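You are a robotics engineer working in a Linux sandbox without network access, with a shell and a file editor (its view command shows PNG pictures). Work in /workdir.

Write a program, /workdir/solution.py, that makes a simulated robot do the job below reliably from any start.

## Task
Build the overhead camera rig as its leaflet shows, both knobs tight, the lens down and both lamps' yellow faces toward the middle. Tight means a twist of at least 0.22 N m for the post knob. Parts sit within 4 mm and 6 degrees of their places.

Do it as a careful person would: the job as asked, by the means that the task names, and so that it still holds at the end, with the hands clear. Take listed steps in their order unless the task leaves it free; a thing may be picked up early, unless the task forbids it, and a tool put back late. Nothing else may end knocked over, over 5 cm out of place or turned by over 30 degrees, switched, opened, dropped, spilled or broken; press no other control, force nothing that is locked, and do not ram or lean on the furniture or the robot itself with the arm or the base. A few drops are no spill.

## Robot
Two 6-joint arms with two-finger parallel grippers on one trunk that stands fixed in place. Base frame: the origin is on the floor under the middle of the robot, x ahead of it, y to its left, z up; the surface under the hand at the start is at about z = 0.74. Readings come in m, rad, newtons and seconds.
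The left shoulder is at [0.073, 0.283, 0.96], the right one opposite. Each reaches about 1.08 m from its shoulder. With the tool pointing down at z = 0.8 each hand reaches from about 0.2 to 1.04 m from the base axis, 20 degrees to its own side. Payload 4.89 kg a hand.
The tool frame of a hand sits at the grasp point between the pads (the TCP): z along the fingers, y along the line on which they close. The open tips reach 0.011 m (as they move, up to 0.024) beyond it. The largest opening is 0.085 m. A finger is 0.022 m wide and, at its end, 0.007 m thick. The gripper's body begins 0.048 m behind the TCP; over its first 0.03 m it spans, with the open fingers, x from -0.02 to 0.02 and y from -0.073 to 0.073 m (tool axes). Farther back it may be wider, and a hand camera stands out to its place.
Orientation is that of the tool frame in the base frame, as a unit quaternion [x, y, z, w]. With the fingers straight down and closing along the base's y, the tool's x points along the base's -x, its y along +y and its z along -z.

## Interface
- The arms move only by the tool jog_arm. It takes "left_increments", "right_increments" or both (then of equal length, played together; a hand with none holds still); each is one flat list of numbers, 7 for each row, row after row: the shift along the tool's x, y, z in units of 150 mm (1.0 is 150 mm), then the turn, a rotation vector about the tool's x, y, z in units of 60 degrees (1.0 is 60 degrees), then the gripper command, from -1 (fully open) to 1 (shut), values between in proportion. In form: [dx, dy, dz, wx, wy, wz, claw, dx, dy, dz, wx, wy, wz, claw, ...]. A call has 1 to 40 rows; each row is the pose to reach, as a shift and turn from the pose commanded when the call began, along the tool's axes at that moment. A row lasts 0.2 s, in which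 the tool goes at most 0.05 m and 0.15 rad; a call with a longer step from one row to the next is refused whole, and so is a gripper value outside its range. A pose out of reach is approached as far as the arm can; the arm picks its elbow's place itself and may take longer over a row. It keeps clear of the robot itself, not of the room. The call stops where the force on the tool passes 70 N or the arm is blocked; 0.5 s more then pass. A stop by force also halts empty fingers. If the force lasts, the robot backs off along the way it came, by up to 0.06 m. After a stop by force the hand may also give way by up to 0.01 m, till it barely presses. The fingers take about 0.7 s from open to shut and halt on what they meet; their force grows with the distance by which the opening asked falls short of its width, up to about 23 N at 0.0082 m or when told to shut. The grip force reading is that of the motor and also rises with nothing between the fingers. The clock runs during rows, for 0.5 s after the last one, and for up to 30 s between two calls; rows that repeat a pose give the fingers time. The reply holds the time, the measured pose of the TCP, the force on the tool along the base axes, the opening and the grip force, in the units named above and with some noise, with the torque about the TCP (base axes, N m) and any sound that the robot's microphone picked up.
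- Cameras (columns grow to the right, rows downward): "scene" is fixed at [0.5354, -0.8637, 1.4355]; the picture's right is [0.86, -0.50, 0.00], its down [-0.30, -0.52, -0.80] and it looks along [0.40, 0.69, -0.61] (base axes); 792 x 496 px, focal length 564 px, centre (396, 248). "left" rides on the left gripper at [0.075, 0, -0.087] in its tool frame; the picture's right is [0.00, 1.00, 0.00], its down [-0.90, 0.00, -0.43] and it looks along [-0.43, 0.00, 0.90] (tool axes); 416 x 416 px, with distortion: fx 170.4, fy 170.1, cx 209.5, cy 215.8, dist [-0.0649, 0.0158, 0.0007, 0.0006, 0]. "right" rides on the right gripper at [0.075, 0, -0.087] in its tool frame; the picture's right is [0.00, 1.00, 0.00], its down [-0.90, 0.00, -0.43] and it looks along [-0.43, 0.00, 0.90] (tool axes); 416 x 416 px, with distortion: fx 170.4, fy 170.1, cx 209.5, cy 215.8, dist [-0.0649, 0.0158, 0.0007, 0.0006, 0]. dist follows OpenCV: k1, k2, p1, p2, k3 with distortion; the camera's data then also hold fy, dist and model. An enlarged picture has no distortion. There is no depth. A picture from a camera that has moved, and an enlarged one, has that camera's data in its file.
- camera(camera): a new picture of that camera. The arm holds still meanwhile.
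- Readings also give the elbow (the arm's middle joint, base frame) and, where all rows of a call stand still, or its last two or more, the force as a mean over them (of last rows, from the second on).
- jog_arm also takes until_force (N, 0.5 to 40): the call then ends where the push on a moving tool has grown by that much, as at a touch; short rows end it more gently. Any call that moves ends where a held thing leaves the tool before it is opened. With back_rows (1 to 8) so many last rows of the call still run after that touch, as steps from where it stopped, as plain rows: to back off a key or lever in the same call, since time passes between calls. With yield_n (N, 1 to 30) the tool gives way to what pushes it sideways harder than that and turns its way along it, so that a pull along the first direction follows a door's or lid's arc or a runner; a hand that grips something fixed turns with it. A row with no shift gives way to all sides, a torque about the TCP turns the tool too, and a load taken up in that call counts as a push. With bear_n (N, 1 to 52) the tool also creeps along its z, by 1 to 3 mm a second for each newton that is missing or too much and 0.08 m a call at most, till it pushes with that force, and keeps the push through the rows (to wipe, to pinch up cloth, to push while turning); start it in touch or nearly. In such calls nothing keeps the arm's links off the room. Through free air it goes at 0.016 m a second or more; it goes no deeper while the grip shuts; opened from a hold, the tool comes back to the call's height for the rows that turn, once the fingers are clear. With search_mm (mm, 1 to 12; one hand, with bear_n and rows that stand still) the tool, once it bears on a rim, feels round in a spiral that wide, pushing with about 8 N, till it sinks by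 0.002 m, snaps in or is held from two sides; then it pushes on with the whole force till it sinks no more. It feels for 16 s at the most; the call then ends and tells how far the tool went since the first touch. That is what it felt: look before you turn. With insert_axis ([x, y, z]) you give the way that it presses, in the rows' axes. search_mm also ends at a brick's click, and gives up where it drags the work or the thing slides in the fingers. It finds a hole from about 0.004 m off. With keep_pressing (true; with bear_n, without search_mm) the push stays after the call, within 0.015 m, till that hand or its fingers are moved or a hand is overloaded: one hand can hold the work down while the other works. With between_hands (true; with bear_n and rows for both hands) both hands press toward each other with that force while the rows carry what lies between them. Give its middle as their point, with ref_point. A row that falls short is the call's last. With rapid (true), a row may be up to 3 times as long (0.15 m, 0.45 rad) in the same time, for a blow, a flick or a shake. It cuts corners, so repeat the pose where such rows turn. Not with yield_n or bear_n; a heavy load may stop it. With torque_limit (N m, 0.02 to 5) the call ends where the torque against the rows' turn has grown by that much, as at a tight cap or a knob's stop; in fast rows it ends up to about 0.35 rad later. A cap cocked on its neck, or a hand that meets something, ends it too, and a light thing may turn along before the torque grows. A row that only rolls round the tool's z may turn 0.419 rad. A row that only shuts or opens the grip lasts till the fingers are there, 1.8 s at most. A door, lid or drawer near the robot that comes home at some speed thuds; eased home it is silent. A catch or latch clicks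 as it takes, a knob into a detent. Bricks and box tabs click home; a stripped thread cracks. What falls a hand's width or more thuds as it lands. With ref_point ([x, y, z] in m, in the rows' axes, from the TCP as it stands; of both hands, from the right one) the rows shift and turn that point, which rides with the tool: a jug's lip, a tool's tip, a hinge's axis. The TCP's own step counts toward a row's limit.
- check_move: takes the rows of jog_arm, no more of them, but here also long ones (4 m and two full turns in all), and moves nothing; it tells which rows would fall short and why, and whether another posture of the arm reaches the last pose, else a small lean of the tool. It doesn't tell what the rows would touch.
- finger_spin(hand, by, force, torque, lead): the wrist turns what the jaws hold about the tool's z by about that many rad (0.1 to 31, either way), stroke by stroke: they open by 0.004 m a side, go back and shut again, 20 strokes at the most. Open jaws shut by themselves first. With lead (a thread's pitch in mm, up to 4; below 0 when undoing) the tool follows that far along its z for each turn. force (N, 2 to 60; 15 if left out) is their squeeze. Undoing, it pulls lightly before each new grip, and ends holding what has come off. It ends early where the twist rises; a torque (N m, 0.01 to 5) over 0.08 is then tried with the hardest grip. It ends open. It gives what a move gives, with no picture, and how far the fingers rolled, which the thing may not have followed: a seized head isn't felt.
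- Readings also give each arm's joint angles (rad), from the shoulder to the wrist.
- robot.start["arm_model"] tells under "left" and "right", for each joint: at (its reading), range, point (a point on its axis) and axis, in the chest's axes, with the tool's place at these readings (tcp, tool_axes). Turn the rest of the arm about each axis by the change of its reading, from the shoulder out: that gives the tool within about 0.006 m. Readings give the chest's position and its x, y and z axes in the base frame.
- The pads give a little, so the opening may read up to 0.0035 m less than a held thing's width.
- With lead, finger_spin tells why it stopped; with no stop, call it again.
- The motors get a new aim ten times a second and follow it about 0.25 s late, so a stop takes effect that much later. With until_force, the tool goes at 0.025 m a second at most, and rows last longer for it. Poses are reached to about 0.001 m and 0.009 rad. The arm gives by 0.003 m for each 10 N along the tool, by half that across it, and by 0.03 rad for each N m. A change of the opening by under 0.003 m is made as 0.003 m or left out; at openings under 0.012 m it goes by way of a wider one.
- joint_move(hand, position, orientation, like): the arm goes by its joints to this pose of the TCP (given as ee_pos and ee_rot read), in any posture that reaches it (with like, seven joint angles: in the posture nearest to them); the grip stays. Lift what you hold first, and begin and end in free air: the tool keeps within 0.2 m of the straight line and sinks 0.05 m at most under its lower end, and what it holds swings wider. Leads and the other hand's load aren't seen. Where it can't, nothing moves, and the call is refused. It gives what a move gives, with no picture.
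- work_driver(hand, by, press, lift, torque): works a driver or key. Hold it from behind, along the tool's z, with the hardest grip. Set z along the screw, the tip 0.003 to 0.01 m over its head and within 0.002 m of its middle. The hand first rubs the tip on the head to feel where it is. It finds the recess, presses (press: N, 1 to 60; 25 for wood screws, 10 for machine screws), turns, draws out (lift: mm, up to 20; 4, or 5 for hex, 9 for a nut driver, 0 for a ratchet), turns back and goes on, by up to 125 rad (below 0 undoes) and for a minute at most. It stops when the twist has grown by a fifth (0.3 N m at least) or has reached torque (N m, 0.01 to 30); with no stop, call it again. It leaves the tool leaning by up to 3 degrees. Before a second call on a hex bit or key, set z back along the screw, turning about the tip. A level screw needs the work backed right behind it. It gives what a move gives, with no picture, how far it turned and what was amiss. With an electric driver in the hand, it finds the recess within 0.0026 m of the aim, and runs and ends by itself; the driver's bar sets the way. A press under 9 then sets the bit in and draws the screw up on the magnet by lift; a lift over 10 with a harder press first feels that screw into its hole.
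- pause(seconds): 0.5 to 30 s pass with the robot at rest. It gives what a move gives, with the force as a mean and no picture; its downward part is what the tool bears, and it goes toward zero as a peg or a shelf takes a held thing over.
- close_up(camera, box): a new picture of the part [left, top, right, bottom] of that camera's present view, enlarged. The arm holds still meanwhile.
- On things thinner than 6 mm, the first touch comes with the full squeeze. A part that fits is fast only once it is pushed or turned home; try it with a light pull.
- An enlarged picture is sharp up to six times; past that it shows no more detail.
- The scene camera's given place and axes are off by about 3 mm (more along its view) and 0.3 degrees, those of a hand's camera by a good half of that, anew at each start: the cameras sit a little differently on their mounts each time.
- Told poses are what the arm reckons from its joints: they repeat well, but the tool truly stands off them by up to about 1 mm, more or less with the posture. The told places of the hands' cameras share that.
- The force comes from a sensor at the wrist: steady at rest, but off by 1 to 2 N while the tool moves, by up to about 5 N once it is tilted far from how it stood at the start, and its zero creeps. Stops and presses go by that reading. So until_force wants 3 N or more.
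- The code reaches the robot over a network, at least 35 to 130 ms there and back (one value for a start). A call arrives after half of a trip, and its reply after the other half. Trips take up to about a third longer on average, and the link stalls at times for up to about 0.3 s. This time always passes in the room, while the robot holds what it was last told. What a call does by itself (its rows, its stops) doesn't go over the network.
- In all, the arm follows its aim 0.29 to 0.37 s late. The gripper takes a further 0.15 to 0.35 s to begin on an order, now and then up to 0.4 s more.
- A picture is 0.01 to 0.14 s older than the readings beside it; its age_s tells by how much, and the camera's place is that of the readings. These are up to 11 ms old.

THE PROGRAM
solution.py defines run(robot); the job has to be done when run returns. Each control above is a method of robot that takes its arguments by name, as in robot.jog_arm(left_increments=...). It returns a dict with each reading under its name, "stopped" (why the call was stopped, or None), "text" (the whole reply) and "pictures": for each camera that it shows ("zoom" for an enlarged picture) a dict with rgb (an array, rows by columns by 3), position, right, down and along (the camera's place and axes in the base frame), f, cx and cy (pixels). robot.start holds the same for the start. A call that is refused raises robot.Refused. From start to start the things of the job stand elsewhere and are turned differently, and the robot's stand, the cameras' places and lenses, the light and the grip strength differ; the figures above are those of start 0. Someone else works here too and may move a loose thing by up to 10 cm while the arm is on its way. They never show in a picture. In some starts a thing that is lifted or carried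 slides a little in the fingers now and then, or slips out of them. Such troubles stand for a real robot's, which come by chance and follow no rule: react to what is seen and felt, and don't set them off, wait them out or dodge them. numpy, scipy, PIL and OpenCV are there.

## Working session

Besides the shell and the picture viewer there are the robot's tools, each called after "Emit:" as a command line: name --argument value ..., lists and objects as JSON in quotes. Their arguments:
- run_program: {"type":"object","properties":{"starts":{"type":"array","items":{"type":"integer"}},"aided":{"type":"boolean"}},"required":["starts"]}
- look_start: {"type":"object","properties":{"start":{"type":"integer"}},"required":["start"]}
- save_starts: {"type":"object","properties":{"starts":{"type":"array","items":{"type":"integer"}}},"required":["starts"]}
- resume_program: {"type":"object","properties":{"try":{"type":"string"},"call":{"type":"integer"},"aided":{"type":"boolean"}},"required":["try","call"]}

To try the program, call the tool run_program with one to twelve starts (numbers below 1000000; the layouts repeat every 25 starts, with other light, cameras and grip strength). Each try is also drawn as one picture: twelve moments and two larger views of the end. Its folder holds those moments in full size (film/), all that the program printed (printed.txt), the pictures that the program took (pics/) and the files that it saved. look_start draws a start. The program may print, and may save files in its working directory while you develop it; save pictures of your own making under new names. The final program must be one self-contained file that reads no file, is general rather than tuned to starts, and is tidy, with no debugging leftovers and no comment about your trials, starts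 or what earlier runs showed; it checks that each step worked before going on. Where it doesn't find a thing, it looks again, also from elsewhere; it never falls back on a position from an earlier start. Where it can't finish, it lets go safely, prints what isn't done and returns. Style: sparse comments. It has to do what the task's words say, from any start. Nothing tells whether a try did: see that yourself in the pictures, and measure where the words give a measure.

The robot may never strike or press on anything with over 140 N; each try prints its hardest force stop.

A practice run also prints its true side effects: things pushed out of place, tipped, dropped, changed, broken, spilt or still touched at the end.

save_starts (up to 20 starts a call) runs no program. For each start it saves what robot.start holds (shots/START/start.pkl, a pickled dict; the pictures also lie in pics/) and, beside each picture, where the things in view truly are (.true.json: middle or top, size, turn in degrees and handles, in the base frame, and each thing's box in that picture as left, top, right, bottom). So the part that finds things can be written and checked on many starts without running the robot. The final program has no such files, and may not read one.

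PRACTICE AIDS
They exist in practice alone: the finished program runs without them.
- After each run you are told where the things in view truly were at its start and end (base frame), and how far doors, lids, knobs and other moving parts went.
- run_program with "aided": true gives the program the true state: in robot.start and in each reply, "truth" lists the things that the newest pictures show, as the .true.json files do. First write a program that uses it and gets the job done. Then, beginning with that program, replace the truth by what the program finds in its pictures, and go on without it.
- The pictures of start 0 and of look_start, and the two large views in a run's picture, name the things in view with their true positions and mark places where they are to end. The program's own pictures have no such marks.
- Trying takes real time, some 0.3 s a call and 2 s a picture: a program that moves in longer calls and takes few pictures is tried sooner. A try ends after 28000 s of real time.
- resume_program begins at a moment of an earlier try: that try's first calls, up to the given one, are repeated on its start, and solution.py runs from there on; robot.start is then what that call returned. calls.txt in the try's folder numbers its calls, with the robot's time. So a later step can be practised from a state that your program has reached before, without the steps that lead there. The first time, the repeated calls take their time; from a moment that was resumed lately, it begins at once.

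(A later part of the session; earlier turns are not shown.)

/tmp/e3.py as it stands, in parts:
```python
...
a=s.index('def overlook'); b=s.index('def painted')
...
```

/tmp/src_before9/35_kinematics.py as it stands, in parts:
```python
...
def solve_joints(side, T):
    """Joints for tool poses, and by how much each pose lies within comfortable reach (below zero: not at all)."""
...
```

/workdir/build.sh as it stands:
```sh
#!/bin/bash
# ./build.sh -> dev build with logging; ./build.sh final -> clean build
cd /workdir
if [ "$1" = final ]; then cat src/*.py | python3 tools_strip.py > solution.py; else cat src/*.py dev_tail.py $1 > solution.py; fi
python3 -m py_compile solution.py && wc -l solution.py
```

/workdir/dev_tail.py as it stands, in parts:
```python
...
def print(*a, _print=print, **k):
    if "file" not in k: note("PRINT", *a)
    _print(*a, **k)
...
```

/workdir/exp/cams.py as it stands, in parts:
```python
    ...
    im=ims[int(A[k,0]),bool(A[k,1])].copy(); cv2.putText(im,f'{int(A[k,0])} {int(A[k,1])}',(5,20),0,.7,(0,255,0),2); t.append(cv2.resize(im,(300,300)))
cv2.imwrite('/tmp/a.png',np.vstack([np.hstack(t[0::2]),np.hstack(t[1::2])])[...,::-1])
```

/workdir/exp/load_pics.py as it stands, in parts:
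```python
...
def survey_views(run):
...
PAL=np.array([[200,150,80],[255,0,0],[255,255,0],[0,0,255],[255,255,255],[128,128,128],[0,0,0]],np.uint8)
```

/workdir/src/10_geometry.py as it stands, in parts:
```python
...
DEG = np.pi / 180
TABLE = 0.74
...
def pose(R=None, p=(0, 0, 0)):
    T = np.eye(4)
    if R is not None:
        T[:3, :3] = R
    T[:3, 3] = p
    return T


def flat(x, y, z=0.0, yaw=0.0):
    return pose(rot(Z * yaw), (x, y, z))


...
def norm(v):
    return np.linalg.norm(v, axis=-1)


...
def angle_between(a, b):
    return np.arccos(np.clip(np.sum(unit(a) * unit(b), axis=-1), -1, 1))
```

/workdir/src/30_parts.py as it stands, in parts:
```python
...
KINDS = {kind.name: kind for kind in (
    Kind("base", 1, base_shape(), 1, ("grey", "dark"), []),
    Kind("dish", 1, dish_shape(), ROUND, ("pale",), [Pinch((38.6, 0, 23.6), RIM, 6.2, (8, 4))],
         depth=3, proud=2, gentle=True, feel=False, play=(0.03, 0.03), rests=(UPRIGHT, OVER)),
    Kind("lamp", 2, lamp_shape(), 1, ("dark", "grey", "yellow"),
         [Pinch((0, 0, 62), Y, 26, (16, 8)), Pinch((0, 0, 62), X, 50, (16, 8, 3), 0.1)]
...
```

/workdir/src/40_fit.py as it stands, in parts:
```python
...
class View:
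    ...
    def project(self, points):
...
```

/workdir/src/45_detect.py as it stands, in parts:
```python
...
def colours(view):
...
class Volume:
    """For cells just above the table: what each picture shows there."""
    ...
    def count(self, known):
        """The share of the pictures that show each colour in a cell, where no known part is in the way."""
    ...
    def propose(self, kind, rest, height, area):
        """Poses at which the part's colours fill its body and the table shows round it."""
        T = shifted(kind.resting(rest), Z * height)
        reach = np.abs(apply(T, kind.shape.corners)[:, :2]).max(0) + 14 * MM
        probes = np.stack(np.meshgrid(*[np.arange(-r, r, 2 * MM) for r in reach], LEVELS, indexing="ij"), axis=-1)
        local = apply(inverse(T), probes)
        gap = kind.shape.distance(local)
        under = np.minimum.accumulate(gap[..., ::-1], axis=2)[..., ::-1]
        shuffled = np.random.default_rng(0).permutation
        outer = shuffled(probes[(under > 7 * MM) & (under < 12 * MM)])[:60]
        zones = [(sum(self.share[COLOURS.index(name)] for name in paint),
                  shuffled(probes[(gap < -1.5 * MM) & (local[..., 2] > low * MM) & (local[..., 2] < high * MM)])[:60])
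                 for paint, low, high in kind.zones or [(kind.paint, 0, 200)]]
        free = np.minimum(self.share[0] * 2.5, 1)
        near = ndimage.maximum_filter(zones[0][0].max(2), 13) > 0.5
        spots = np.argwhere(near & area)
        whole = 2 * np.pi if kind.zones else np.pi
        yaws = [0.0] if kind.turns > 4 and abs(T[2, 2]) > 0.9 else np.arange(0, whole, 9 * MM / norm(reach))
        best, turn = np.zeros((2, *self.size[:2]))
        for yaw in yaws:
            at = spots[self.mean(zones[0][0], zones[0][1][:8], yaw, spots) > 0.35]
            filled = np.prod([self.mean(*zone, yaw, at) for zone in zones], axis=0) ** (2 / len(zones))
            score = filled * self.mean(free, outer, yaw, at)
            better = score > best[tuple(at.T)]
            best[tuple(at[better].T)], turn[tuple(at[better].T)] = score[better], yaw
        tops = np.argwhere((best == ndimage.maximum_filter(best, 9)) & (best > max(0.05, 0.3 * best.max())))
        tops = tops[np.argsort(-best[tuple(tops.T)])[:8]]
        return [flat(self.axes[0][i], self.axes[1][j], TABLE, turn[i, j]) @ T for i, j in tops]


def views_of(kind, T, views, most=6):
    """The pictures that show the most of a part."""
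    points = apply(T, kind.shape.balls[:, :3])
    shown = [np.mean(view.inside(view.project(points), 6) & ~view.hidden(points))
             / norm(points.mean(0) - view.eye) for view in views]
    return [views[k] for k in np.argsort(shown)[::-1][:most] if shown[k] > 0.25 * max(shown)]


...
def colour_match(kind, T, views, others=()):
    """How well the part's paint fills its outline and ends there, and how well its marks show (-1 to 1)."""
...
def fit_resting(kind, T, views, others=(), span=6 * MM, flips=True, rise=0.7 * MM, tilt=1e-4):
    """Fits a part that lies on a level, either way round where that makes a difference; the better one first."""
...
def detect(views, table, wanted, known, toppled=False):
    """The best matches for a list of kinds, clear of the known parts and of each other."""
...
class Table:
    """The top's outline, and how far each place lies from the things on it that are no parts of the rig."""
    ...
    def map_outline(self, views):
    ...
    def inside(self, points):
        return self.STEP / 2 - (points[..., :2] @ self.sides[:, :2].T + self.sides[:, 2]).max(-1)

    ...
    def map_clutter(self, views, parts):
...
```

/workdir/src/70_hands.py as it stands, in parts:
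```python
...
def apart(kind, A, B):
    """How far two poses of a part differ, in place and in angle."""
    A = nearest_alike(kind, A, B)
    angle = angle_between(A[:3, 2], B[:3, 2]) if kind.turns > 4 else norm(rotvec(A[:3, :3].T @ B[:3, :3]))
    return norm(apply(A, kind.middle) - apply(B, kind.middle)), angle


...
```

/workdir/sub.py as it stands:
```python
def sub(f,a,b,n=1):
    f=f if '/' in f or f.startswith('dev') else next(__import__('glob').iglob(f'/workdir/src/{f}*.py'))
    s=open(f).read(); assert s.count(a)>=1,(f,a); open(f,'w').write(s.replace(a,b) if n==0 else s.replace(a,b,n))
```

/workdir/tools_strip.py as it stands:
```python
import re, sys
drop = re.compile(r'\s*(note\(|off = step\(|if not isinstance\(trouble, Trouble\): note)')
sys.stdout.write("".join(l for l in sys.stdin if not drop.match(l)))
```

```bash
cd /workdir && cat > /tmp/t.py <<'E'
import sys; sys.path[:0]=['/workdir','/workdir/exp']
from load_pics import *
bad=0
for s in range(1000,1100):
    S=pickle.load(open(f'/workdir/shots/{s}/start.pkl','rb'))
    for h,side in (('left',1),('right',-1)):
        T=pose(Rotation.from_quat(S[h+'_ee_rot']).as_matrix(),S[h+'_ee_pos'])
        q=solve_joints(side,T)[0]; j=S[h+'_joint angles']; d=max(abs(q[1]-j[1]),abs(q[2]-j[3]),abs(q[0]+side*j[0]),abs(q[5]+side*j[6]))
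        if d>.02 or angle_between(T[:3,2],-Z)>.05 or abs(S[h+'_grip_width']-.0853)>.001: bad+=1; print(s,h,d,T[:3,3],q,j) if bad<4 else 0
print('odd',bad)
E
python3 /tmp/t.py | tail -5
cat > exp/degrade.py <<'E'
import sys; sys.path[:0]=['/workdir','/workdir/exp']
import load_pics as LP
from load_pics import *
rng=np.random.default_rng(1)
def gain(g): return lambda a: a*np.array(g)
D={'warm':gain((1.2,1,.85)),'cool':gain((.82,1,1.2)),'green':gain((.88,1.08,.88)),'dark':gain((.55,.55,.55)),'bright':gain((1.45,)*3),
   'blur':lambda a: cv2.GaussianBlur(a,(0,0),1.5),'grain':lambda a: a+rng.normal(0,6,a.shape)}
orig=LP.load_pics
for run in sys.argv[1].split(','):
    ref=None
    for name,f in [('plain',lambda a:a),*D.items()]:
        if len(sys.argv)>2 and name not in sys.argv[2].split(',')+['plain']: continue
        def lp(r,a,b):
            pics,start=orig(r,a,b)
            for n,p in pics: p['rgb']=np.clip(f(p['rgb'].astype(np.float32)),0,255).astype(np.uint8)
            return pics,start
        LP.load_pics=lp
        V=LP.survey_views(run)
        table=Table();table.map_outline(V)
        found=detect(V,table,[k for k in KINDS.values() for _ in range(k.count)],[]);table.map_clutter(V,found)
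        ref=ref or found
        off=[(p.kind.name,*min((apart(p.kind,p.T,q.T) for q in ref if q.kind is p.kind),default=(9,9))) for p in found]
        print(run,name,len(found),'min',[(p.kind.name[:4],round(float(p.score),2)) for p in sorted(found,key=lambda p:p.score)[:2]],'off',[(n,round(d*1000),round(a/DEG)) for n,d,a in off if d>.004 or a>.15],round(table.front,2),round(table.back,2),'clutter',int((table.gaps<0).sum()),flush=True)
E
export OMP_NUM_THREADS=1; (timeout 560 python3 exp/degrade.py 036_start112,036_start115 > /tmp/a.txt 2>&1 & timeout 560 python3 exp/degrade.py 036_start111,036_start118 > /tmp/b.txt 2>&1; wait); cat /tmp/a.txt /tmp/b.txt | cut -c1-220
```

```text
odd 0
036_start112 plain 15 min [('bar', 0.47), ('wind', 0.48)] off [] 0.59 1.3 clutter 36920
036_start112 warm 15 min [('bar', 0.44), ('wind', 0.44)] off [] 0.59 1.3 clutter 37433
036_start112 cool 15 min [('bar', 0.47), ('base', 0.52)] off [] 0.59 1.3 clutter 37066
036_start112 green 15 min [('wind', 0.45), ('bar', 0.47)] off [] 0.59 1.3 clutter 37024
036_start112 dark 15 min [('wind', 0.37), ('bar', 0.44)] off [] 0.59 1.3 clutter 36350
036_start112 bright 15 min [('bar', 0.49), ('dish', 0.49)] off [] 0.59 1.3 clutter 38090
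036_start112 blur 15 min [('wind', 0.27), ('bar', 0.31)] off [] 0.59 1.29 clutter 36810
036_start112 grain 15 min [('wind', 0.46), ('bar', 0.46)] off [] 0.59 1.29 clutter 37655
036_start115 plain 15 min [('post', 0.55), ('micr', 0.55)] off [] 0.59 1.29 clutter 31755
036_start115 warm 15 min [('post', 0.54), ('bar', 0.55)] off [] 0.59 1.29 clutter 31811
036_start115 cool 15 min [('micr', 0.54), ('bar', 0.54)] off [] 0.59 1.29 clutter 31781
036_start115 green 15 min [('post', 0.54), ('bar', 0.55)] off [] 0.59 1.29 clutter 31864
036_start115 dark 15 min [('micr', 0.46), ('bar', 0.5)] off [] 0.59 1.29 clutter 32508
036_start115 bright 15 min [('hood', 0.53), ('post', 0.54)] off [] 0.59 1.29 clutter 31783
036_start115 blur 15 min [('base', 0.34), ('micr', 0.36)] off [] 0.59 1.29 clutter 31189
036_start115 grain 15 min [('post', 0.53), ('hood', 0.54)] off [] 0.59 1.29 clutter 32091
036_start111 plain 15 min [('post', 0.54), ('bar', 0.57)] off [] 0.59 1.29 clutter 29438
036_start111 warm 15 min [('post', 0.54), ('bar', 0.57)] off [] 0.59 1.29 clutter 29204
036_start111 cool 15 min [('post', 0.55), ('bar', 0.57)] off [] 0.59 1.29 clutter 29332
036_start111 green 15 min [('post', 0.54), ('bar', 0.56)] off [] 0.59 1.29 clutter 29295
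036_start111 dark 15 min [('wind', 0.46), ('crad', 0.49)] off [] 0.59 1.29 clutter 29080
036_start111 bright 15 min [('post', 0.52), ('post', 0.58)] off [] 0.59 1.29 clutter 29613
036_start111 blur 15 min [('wind', 0.35), ('base', 0.36)] off [] 0.59 1.29 clutter 29454
036_start111 grain 15 min [('post', 0.54), ('crad', 0.56)] off [] 0.59 1.29 clutter 28922
036_start118 plain 14 min [('wind', 0.51), ('bar', 0.52)] off [] 0.59 1.29 clutter 36888
036_start118 warm 14 min [('wind', 0.48), ('post', 0.5)] off [] 0.59 1.29 clutter 37058
036_start118 cool 15 min [('micr', 0.42), ('bar', 0.5)] off [('microphone', 9000, 516)] 0.59 1.29 clutter 36825
036_start118 green 14 min [('wind', 0.49), ('bar', 0.51)] off [] 0.59 1.29 clutter 36481
036_start118 dark 14 min [('wind', 0.43), ('base', 0.48)] off [] 0.59 1.29 clutter 36055
036_start118 bright 15 min [('micr', 0.44), ('post', 0.48)] off [('microphone', 9000, 516)] 0.59 1.29 clutter 36429
036_start118 blur 14 min [('base', 0.34), ('knob', 0.38)] off [] 0.59 1.29 clutter 36139
036_start118 grain 14 min [('knob', 0.44), ('bar', 0.48)] off [] 0.59 1.29 clutter 36404
```

```bash
cd /workdir && cat > /tmp/t.py <<'E'
import sys; sys.path[:0]=['/workdir','/workdir/exp']
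from load_pics import *
V=survey_views('036_start118')
table=Table();table.map_outline(V)
k=KINDS['microphone'];T=flat(.685,-.643,TABLE,0)
print('inside',table.inside(T[:3,3]))
B=views_of(k,T,V);print([V.index(v) for v in B],colour_match(k,T,B),[(p.score,p.middle) for p in fit_resting(k,T,B)])
found=detect(V,table,[k for k in KINDS.values() for _ in range(k.count)],[])
vol=Volume(V,table,[]);vol.count(found)
for P in vol.propose(k,k.rests[0],*vol.floors[0]):
    b=views_of(k,P,V); print(P[:3,3]*1000,np.round(colour_match(k,P,b,[p.body for p in found]),2),[round(p.score,2) for p in fit_resting(k,P,b)])
rows=[]
for v in B[:4]:
    u=v.project(T[:3,3]+Z*.03).astype(int); im=np.hstack([v.rgb,PAL[colours(v)]]); rows.append(cv2.resize(im,(600,300)))
while len(rows)<4: rows.append(rows[0]*0)
cv2.imwrite('/tmp/a.png',np.vstack([np.hstack(rows[:2]),np.hstack(rows[2:])])[...,::-1])
E
python3 /tmp/t.py 2>&1 | tail -14 | cut -c1-250
```

```text
inside 0.011999999999999896
[16, 18, 28, 30] (np.float64(0.8871701546860783), np.float64(0.5096525096525096), np.float64(0.3125)) [(np.float64(0.4171755900770553), array([ 0.68, -0.64,  0.77]))]
[1016. -152.  740.] [ 0.92  0.24 -0.65] [np.float64(0.03)]
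[680. 476. 740.] [ 0.85  0.34 -0.8 ] [np.float64(0.03)]
[736. 472. 740.] [ 0.7   0.42 -0.87] [np.float64(0.03)]
[788. 476. 740.] [ 0.8   0.28 -0.87] [np.float64(0.02)]
[884. 388. 740.] [ 0.57  0.63 -0.67] [np.float64(0.11)]
[1072.  252.  740.] [ 0.96  0.27 -0.87] [np.float64(0.05)]
[840. 476. 740.] [ 0.75  0.49 -0.86] [np.float64(0.04)]
[1056. -164.  740.] [ 0.85  0.25 -0.73] [np.float64(0.03)]
```

```bash
cd /workdir && cat src/55_plan.py
```

```text
# ---------------------------------------------------------------- free ways and grips

FAR = 0.06
BACK = 0.045
SLACKS = (0.024, 0.014, 0.008)


def arm_balls(side, q, balls):
    T, links = forward(side, q)
    return np.concatenate([apply(T, balls[:, :3]), links], axis=-2), np.r_[balls[:, 3], LINK_RADII]


def gap_to_parts(centres, radii, parts):
    points = centres.reshape(-1, 3)
    room = np.broadcast_to(radii + FAR, centres.shape[:-1]).flatten()
    for part in parts:
        shape = part.kind.shape
        near = np.flatnonzero(norm(points - part.middle) < room + norm(shape.bounds[1] - part.kind.middle))
        room[near] = np.minimum(room[near], shape.distance(apply(inverse(part.T), points[near])))
    return (room.reshape(centres.shape[:-1]) - radii).min(-1)


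def gap_to_table(centres, radii, table):
    return (table.distance(centres) - radii).min(-1)


def gap_to_balls(centres, radii, others, other_radii):
    large, other_large = radii > 0.013, other_radii > 0.013
    apart = norm(centres[..., large, None, :] - others[..., None, other_large, :])
    return (apart - radii[large, None] - other_radii[other_large]).min((-1, -2))


class Space:
    """The room round an arm with its load."""

    def __init__(self, arm, table, parts, other):
        self.side, self.balls, self.table, self.parts = arm.side, arm.balls, table, parts
        self.other = arm_balls(other.side, other.joints, other.balls)
        self.load = None if arm.load is None else apply(arm.held, arm.load.kind.middle)[None]
        self.margins = [0.025, 0.01] if arm.load is None else [0.035, 0.022, 0.01, 0.005]
        self.margins.append(np.array([0.005, 0.005, 0.005, -np.inf]))

    def gaps(self, q):
        """To the parts, the table and the other arm; and how well an empty hand keeps high, or a load over the table."""
        centres, radii = arm_balls(self.side, q, self.balls)
        if self.load is None:
            care = (centres[..., 2] - radii).min(-1) - TABLE - 0.075
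        else:
            care = 0.4 * self.table.inside(apply(forward(self.side, q)[0], self.load)[..., 0, :]) - 0.005
        return np.stack([gap_to_parts(centres, radii, self.parts), gap_to_table(centres, radii, self.table),
                         gap_to_balls(centres, radii, *self.other) - 0.02, care], axis=-1)

    def allows(self, tools, margin):
        q, spare = solve_joints(self.side, tools)
        return (spare > 0) & (self.gaps(q)[..., :3].min(-1) > margin)


class Router:
    """A way through free air, in straight stretches of the joints."""

    def __init__(self, space, start, goal):
        self.side, self.balls, self.gaps, self.margins = space.side, space.balls, space.gaps, space.margins
        self.slopes = np.array([0.15, 0.15, 0.15, 0.4 if space.load is None else 0.05])
        self.tools = np.array([start, goal])
        self.ends, spare = solve_joints(self.side, self.tools)
        self.end_gaps = self.gaps(self.ends)
        if spare[1] < -6 * MM or self.end_gaps[1, :3].min() < -MM:
            raise Trouble("the hand has no room where it is to go")

    def clear(self, q, margin):
        away = norm(forward(self.side, q)[0][:, None, :3, 3] - self.tools[:, :3, 3])
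        needed = (self.end_gaps - 1.5 * MM + away[..., None] * self.slopes).min(1)
        return np.all(self.gaps(q) >= np.minimum(needed, margin), axis=-1)

    def stretch(self, a, b, step):
        centres = arm_balls(self.side, np.linspace(a, b, 5), self.balls)[0]
        return np.linspace(a, b, int(norm(np.diff(centres, axis=0)).max(1).sum() / step) + 2)

    def stations(self):
        tools = []
        for share, turn in itertools.product((0, 0.5, 1), repeat=2):
            T = forward(self.side, self.ends[0] + turn * (self.ends[1] - self.ends[0]))[0]
            T[:3, 3] = self.tools[0, :3, 3] + share * (self.tools[1, :3, 3] - self.tools[0, :3, 3])
            inward = unit((shoulder(self.side) - T[:3, 3]) * [1, 1, 0])
            tools += [shifted(T, Z * rise + inward * back)
                      for rise in (0.0, 0.03, 0.07, 0.12, 0.19, 0.27) for back in (0, 0.06, 0.14, 0.24)]
        tools = np.concatenate([tools, *(backed(self.tools, by) for by in (0.04, 0.08, 0.14))])
        chance = np.random.default_rng(0)
        tools = np.concatenate([tools, shifted(tools, chance.normal(0, 0.06, (len(tools), 3)))])
        q, spare = solve_joints(self.side, tools)
        return q[(spare > 0) & (tools[:, 0, 3] > 0.36)]

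    def corners(self, margin):
        if self.clear(self.stretch(*self.ends, 0.008), margin).all():
            return self.ends
        stations = self.stations()
        nodes = np.vstack([self.ends, stations[self.clear(stations, margin)]])
        places = np.c_[forward(self.side, nodes)[0][:, :3, 3], 0.1 * nodes[:, 3:]]
        lengths = norm(places[:, None] - places) + 0.05
        checked = set()
        for _ in range(400):
            before = dijkstra(lengths, indices=1, return_predecessors=True)[1]
            if before[0] < 0:
                break
            way = [0]
            while way[-1] != 1:
                way.append(before[way[-1]])
            for i, j in zip(way, way[1:]):
                if (i, j) not in checked and not self.clear(self.stretch(nodes[i], nodes[j], 0.012), margin).all():
                    near = np.outer(*(np.exp(-norm(places - places[k]) / 0.07) for k in (i, j)))
                    lengths += 0.25 * (near + near.T) * (lengths > 0)
                    lengths[i, j] = lengths[j, i] = 0
                    break
                checked.add((i, j))
            else:
                return nodes[way]
        return None

    def rows(self):
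        """Tool poses for the way, closer together where it is narrow."""
        corners = next((way for way in map(self.corners, self.margins) if way is not None), None)
        if corners is None:
            note("NOWAY", self.side, self.tools[:, :3, 3], self.ends, self.end_gaps * 1000)
            raise Trouble("there is no free way")
        rows = []
        for a, b in zip(corners, corners[1:]):
            q = self.stretch(a, b, 0.003)
            tools = forward(self.side, q)[0]
            moves = untwist(inverse(tools[:-1]) @ tools[1:])
            room = ndimage.minimum_filter1d(self.gaps(q)[1:, :3].min(1), 11)
            pace = np.clip(0.008 + 0.6 * room, 0.008, 0.042)
            time = np.cumsum(np.maximum(norm(moves[:, :3]) / pace, norm(moves[:, 3:]) / (pace * 3)) + 1e-9)
            at = np.interp(np.linspace(0, time[-1], int(time[-1]) + 2)[1:], np.r_[0, time], np.linspace(0, 1, len(q)))
            rows += [*forward(self.side, a + at[:, None] * (b - a))[0], tools[-1], tools[-1]]
        return rows


@dataclass
class Grips:
    poses: np.ndarray
    widths: np.ndarray
    costs: np.ndarray


def make_grips(shape, pinches):
    found = []
    for pinch in pinches:
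        axis = np.array(pinch.axis, float)
        down = unit(axis * axis[2] - Z) if abs(axis[2]) < 0.9 else X
        balls = hand_balls(round(pinch.width))
        body, tips = balls[balls[:, 3] > 0.01], balls[balls[:, 3] < 0.005, :3] * [1, 0, 1]
        for flip, angle, reach in itertools.product((1, -1), pinch.angles, pinch.reaches):
            z = rot(axis * angle * DEG) @ down
            G = pose(np.stack([np.cross(flip * axis, z), flip * axis, z], axis=1),
                     np.array(pinch.point) * MM - z * (tip(pinch.width * MM) - reach * MM))
            bite = -shape.distance(apply(G, tips)).min() / MM
            if bite > 0.9 and (shape.distance(apply(G, body[:, :3])) - body[:, 3]).min() > 2 * MM:
                shallow = 0.03 * (pinch.reaches[0] - reach) + 0.12 * max(0, pinch.safe - reach) + 0.15 * max(0, 2.5 - bite)
                found.append((G, pinch.width * MM, pinch.cost + shallow))
    return Grips(*map(np.array, zip(*found)))


@lru_cache
def grips_of(kind):
    return make_grips(kind.shape, kind.pinches)


def cheapest(costs, count):
    return [k for k in np.argsort(costs)[:count] if np.isfinite(costs[k])]


def backed(T, by=BACK):
    return shifted(T, -by * T[..., :3, 2])


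@dataclass
class Access:
    """For each grip on a part at some place: the cost of having the tool there, its pose and its opening."""
    costs: np.ndarray
    tools: np.ndarray
    openings: np.ndarray


def tool_access(side, tools, widths, rise, table, parts, supports=(), lenience=0.0, stretch=0.0, slacks=SLACKS):
    """Costs and openings for tool poses that are come to along the fingers and left upward, or the reverse."""
    def headroom(hand):
        return np.minimum(gap_to_table(*hand, table) - 0.2 * MM, gap_to_parts(*hand, supports) - 1.4 * MM).min(1, initial=1)

    stops = np.stack([tools, backed(tools, BACK / 2), backed(tools), shifted(tools, Z * rise / 2), shifted(tools, Z * rise)], 1)
    q, spare = solve_joints(side, stops)
    spare[:, 1:3] += [2 * MM, 4 * MM]
    costs, openings = np.full(len(tools), np.inf), np.zeros(len(tools))
    others = [part for part in parts if part not in supports]
    possible = (spare.min(1) > -3 * lenience - stretch) & (spare[:, 2] > -3 * lenience)
    possible &= (tools[:, 2, 2] < 0.1) & (np.ptp(q[..., 5], axis=1) < 1)
    possible &= tools[:, 2] @ [0.075, 0, -0.087, 1] > TABLE + 0.02
    for width in np.unique(widths):
        chosen = np.flatnonzero(possible & (widths == width))
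        shut = arm_balls(side, q[chosen], hand_balls(round(width / MM)))
        body = (shut[0][..., shut[1] > 0.01, :], shut[1][shut[1] > 0.01])
        narrow = np.minimum(gap_to_parts(*shut, others), gap_to_table(*body, table) - 4 * MM).min(1, initial=1)
        keep = np.minimum(headroom(shut), narrow - 2.5 * MM) > -lenience
        chosen, narrow = chosen[keep], narrow[keep]
        for slack in slacks:
            opening = min(OPEN, width + slack)
            wide = arm_balls(side, q[chosen, :3], hand_balls(round(opening / MM)))
            room = np.minimum(narrow, gap_to_parts(*wide, others).min(1, initial=1))
            cost = 80 * (np.maximum(0.012 - room, 0) + 0.4 * (slacks[0] - slack)) ** 1.2
            cost = np.where(np.minimum(headroom(wide), room - 2.5 * MM) > -lenience, cost, np.inf)
            better = cost < costs[chosen]
            costs[chosen[better]], openings[chosen[better]] = cost[better], opening
    lean = np.arccos(np.clip(-tools[:, 2, 2], -1, 1))
    strain = 15 * np.maximum(0.02 - spare.min(1), 0) + 0.04 * np.abs(q[:, 0, 5]) + 0.3 * q[:, 0, 4] ** 2
    overreach = np.where(spare.min(1) < -3 * lenience, 2 - 200 * spare.min(1), 0)
    return costs + 0.5 * lean ** 2 + strain + overreach, openings


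def access(side, kind, T, rise, table, parts, supports=(), allowed=None, stretch=0.0):
    grips = grips_of(kind)
    chosen = np.arange(len(grips.costs)) if allowed is None else np.flatnonzero(allowed)
    tools = T @ kind.symmetries[:, None] @ grips.poses[chosen]
    afloat = apply(T, kind.shape.corners)[:, 2].min() - TABLE
    level = shifted(tools, -Z * afloat * (abs(afloat) < 3 * MM))
    costs, openings = (values.reshape(tools.shape[:2]) for values in tool_access(
        side, level.reshape(-1, 4, 4), np.tile(grips.widths[chosen], kind.turns), rise, table, parts, supports, stretch=stretch))
    best = costs.argmin(0), np.arange(len(chosen))
    out = Access(np.full(len(grips.costs), np.inf), np.zeros_like(grips.poses), np.zeros(len(grips.costs)))
    out.costs[chosen], out.tools[chosen], out.openings[chosen] = costs[best], tools[best], openings[best]
    return out


@dataclass
class Carry:
    """One arm takes a part with the tool at one pose and lets go of it at another."""
    cost: float
    side: int
    width: float
    take: np.ndarray
    take_opening: float
    put: np.ndarray


def best_carry(side, kind, take, put):
    grips = grips_of(kind)
    costs = grips.costs + take.costs + put.costs
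    k = costs.argmin()
    return Carry(costs[k], side, grips.widths[k], take.tools[k], take.openings[k], put.tools[k])


def hands_pass(A, width_a, B, width_b):
    """Whether each of two hands can come to its grip on a part, and leave it, while the other one holds on."""
    for moving, width, still, other in ((A, width_a, B, width_b), (A, width_a + SLACKS[1], B, width_b),
                                        (B, width_b + SLACKS[1], A, width_a)):
        one, two = hand_balls(round(width / MM)), hand_balls(round(other / MM))
        centres = apply(np.array([backed(moving, by) for by in (0, BACK / 3, BACK, 2 * BACK)]), one[:, :3])
        gaps = norm(centres[:, :, None] - apply(still, two[:, :3])) - one[:, 3, None] - two[:, 3]
        if gaps.min() < 6 * MM or gaps[:, one[:, 3] > 0.013][..., two[:, 3] > 0.013].min() < 0.025:
            return False
    return True


def meeting(kind, grips, table, parts):
    """A pose for a part, low over the table, at which each side's hand can have its grip on it."""
    chance = np.random.default_rng(0)
    poses = random_turns(20000, chance)
    middles = chance.uniform((table.front + 0.06, -0.4, 0.86), (table.front + 0.2, 0.3, 1.12), (len(poses), 3))
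    poses[:, :3, 3] = middles - poses[:, :3, :3] @ kind.middle
    joints = {side: solve_joints(side, np.stack([poses @ grip, backed(poses @ grip, 2 * BACK)], 1)) for side, grip in grips.items()}
    costs = 4 * middles[:, 2] + 8 * np.maximum(0.14 - table.inside(middles), 0)
    for q, spare in joints.values():
        costs += np.where(spare.min(1) > 0.02, 0.5 * q[:, 0, 4] ** 2 + 0.05 * np.abs(q[:, 0, 5]), np.inf)
    best = cheapest(costs, 800)
    arms = [arm_balls(side, q[best], hand_balls(60)) for side, (q, _) in joints.items()]
    bodies = arms + [(apply(poses[best], kind.shape.balls[:, :3])[:, None], kind.shape.balls[:, 3])]
    room = np.min([np.minimum(gap_to_parts(*body, parts), gap_to_table(*body, table)).min(1, initial=1) for body in bodies], axis=0)
    links = [(centres[..., -len(LINK_RADII):, :], LINK_RADII) for centres, _ in arms]
    room = np.minimum(room, np.minimum(gap_to_balls(*links[0], *arms[1]), gap_to_balls(*links[1], *arms[0])).min(1, initial=1) - 0.01)
    return poses[best[np.argmax(room > 0.03)]] if np.any(room > 0.03) else None
```

```bash
cd /workdir && cat > /tmp/t.py <<'E'
import sys; sys.path[:0]=['/workdir','/workdir/exp']
from load_pics import *
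import load_pics, inspect, textwrap
src=open('/workdir/src/45_detect.py').read()
src=src.replace("(best > max(0.05, 0.3 * best.max())))","(best > 0.01))").replace("[:8]]\n        return [flat","[:40]]\n        print(np.round(best[tuple(tops.T)],2))\n        return [flat")
g=dict(vars(load_pics)); exec(src,g)
for run in ('036_start118','032_start18','033_start43'):
    V=survey_views(run)
    table=Table();table.map_outline(V)
    k=KINDS['microphone'];T=flat(.685,-.643,TABLE,0)
    found=[p for p in detect(V,table,[k for k in KINDS.values() for _ in range(k.count)],[]) if p.kind is not k]
    vol=g['Volume'](V,table,[]);vol.count(found)
    P=vol.propose(k,k.rests[0],*vol.floors[0])
    print(run,[(i,np.round(p[:2,3]*1000)) for i,p in enumerate(P) if norm(p[:3,3]-T[:3,3])<.02])
E
python3 /tmp/t.py 2>&1 | tail -14 | cut -c1-250; grep -n "found\|rough" runs/032_start18/log.txt runs/033_start43/log.txt | cut -c1-200 | head; sed -n 1,60p runs/036_start118/calls.txt | tail -3; awk '{print $2}' runs/036_start118/calls.txt | awk 'NR>1 && $1-p>6{print NR,p,$1} {p=$1}' | head -5
```

```text
[0.22 0.21 0.18 0.18 0.17 0.16 0.16 0.16 0.14 0.14 0.14 0.13 0.13 0.13 0.12 0.12 0.11 0.11 0.1  0.1  0.1  0.09 0.09 0.08 0.08 0.08 0.07 0.07 0.07 0.07 0.07 0.06 0.06 0.05 0.04 0.04 0.04 0.04 0.03
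 0.03]
036_start118 [(10, array([ 684., -640.]))]
[0.21 0.2  0.19 0.19 0.19 0.18 0.16 0.16 0.15 0.15 0.15 0.13 0.13 0.12 0.11 0.11 0.11 0.11 0.1  0.09 0.09 0.09 0.08 0.08 0.08 0.08 0.08 0.08 0.07 0.07 0.07 0.06 0.06 0.06 0.06 0.05 0.05 0.05 0.04
 0.04]
032_start18 [(2, array([ 684., -644.]))]
[0.23 0.22 0.2  0.17 0.16 0.14 0.14 0.14 0.13 0.13 0.13 0.13 0.13 0.13 0.12 0.12 0.1  0.09 0.08 0.08 0.08 0.08 0.07 0.07 0.07 0.07 0.07 0.07 0.06 0.06 0.06 0.06 0.06 0.06 0.05 0.05 0.05 0.05 0.04
 0.04]
033_start43 [(0, array([ 688., -640.]))]
runs/032_start18/log.txt:1:[48] found 15
runs/032_start18/log.txt:138:[518] rough [('knob', np.float64(0.57), array([ 962.4, -370.5,  750.1]), array([ 0., -0.,  1.]))]
runs/032_start18/log.txt:139:[534] found [('knob', np.float64(0.58), array([ 963.1, -370.6,  749.9]), array([ 0., -0.,  1.])), ('microphone', np.float64(0.45), array([ 684.6, -642.8,  773. ]), array([
runs/033_start43/log.txt:1:[48] found 15
58 81.1 s jog_arm
59 82.4 s jog_arm
60 83.7 s jog_arm
49 33.8 65.7
52 68.3 74.5
67 92.9 101.9
79 119.0 126.2
116 186.6 194.9
```

```bash
cd /workdir && cat > /tmp/e.py <<'E'
from sub import sub
sub('45','''fill its body and the table shows round it."""''','''fill its body and the table shows round it, the best first."""''')
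sub('45','''tops = tops[np.argsort(-best[tuple(tops.T)])[:8]]''','''tops = tops[np.argsort(-best[tuple(tops.T)])]''')
sub('45','for least in (0.4, 0.22):','for least, most in ((0.4, 8), (0.22, 24)):')
sub('45','volume.propose(kind, rest, *floor)]','volume.propose(kind, rest, *floor)[:most]]')
E
PYTHONPATH=. python3 /tmp/e.py; export OMP_NUM_THREADS=1; time python3 exp/degrade.py 036_start118 warm,blur 2>&1 | cut -c1-200; ./build.sh
```

```text
036_start118 plain 15 min [('micr', 0.42), ('wind', 0.51)] off [] 0.59 1.29 clutter 36888
036_start118 warm 15 min [('micr', 0.42), ('wind', 0.48)] off [] 0.59 1.29 clutter 37058
036_start118 blur 15 min [('micr', 0.3), ('base', 0.34)] off [] 0.59 1.29 clutter 36139
2760 solution.py
real	1m49.295s
user	1m49.017s
sys	0m0.185s
```

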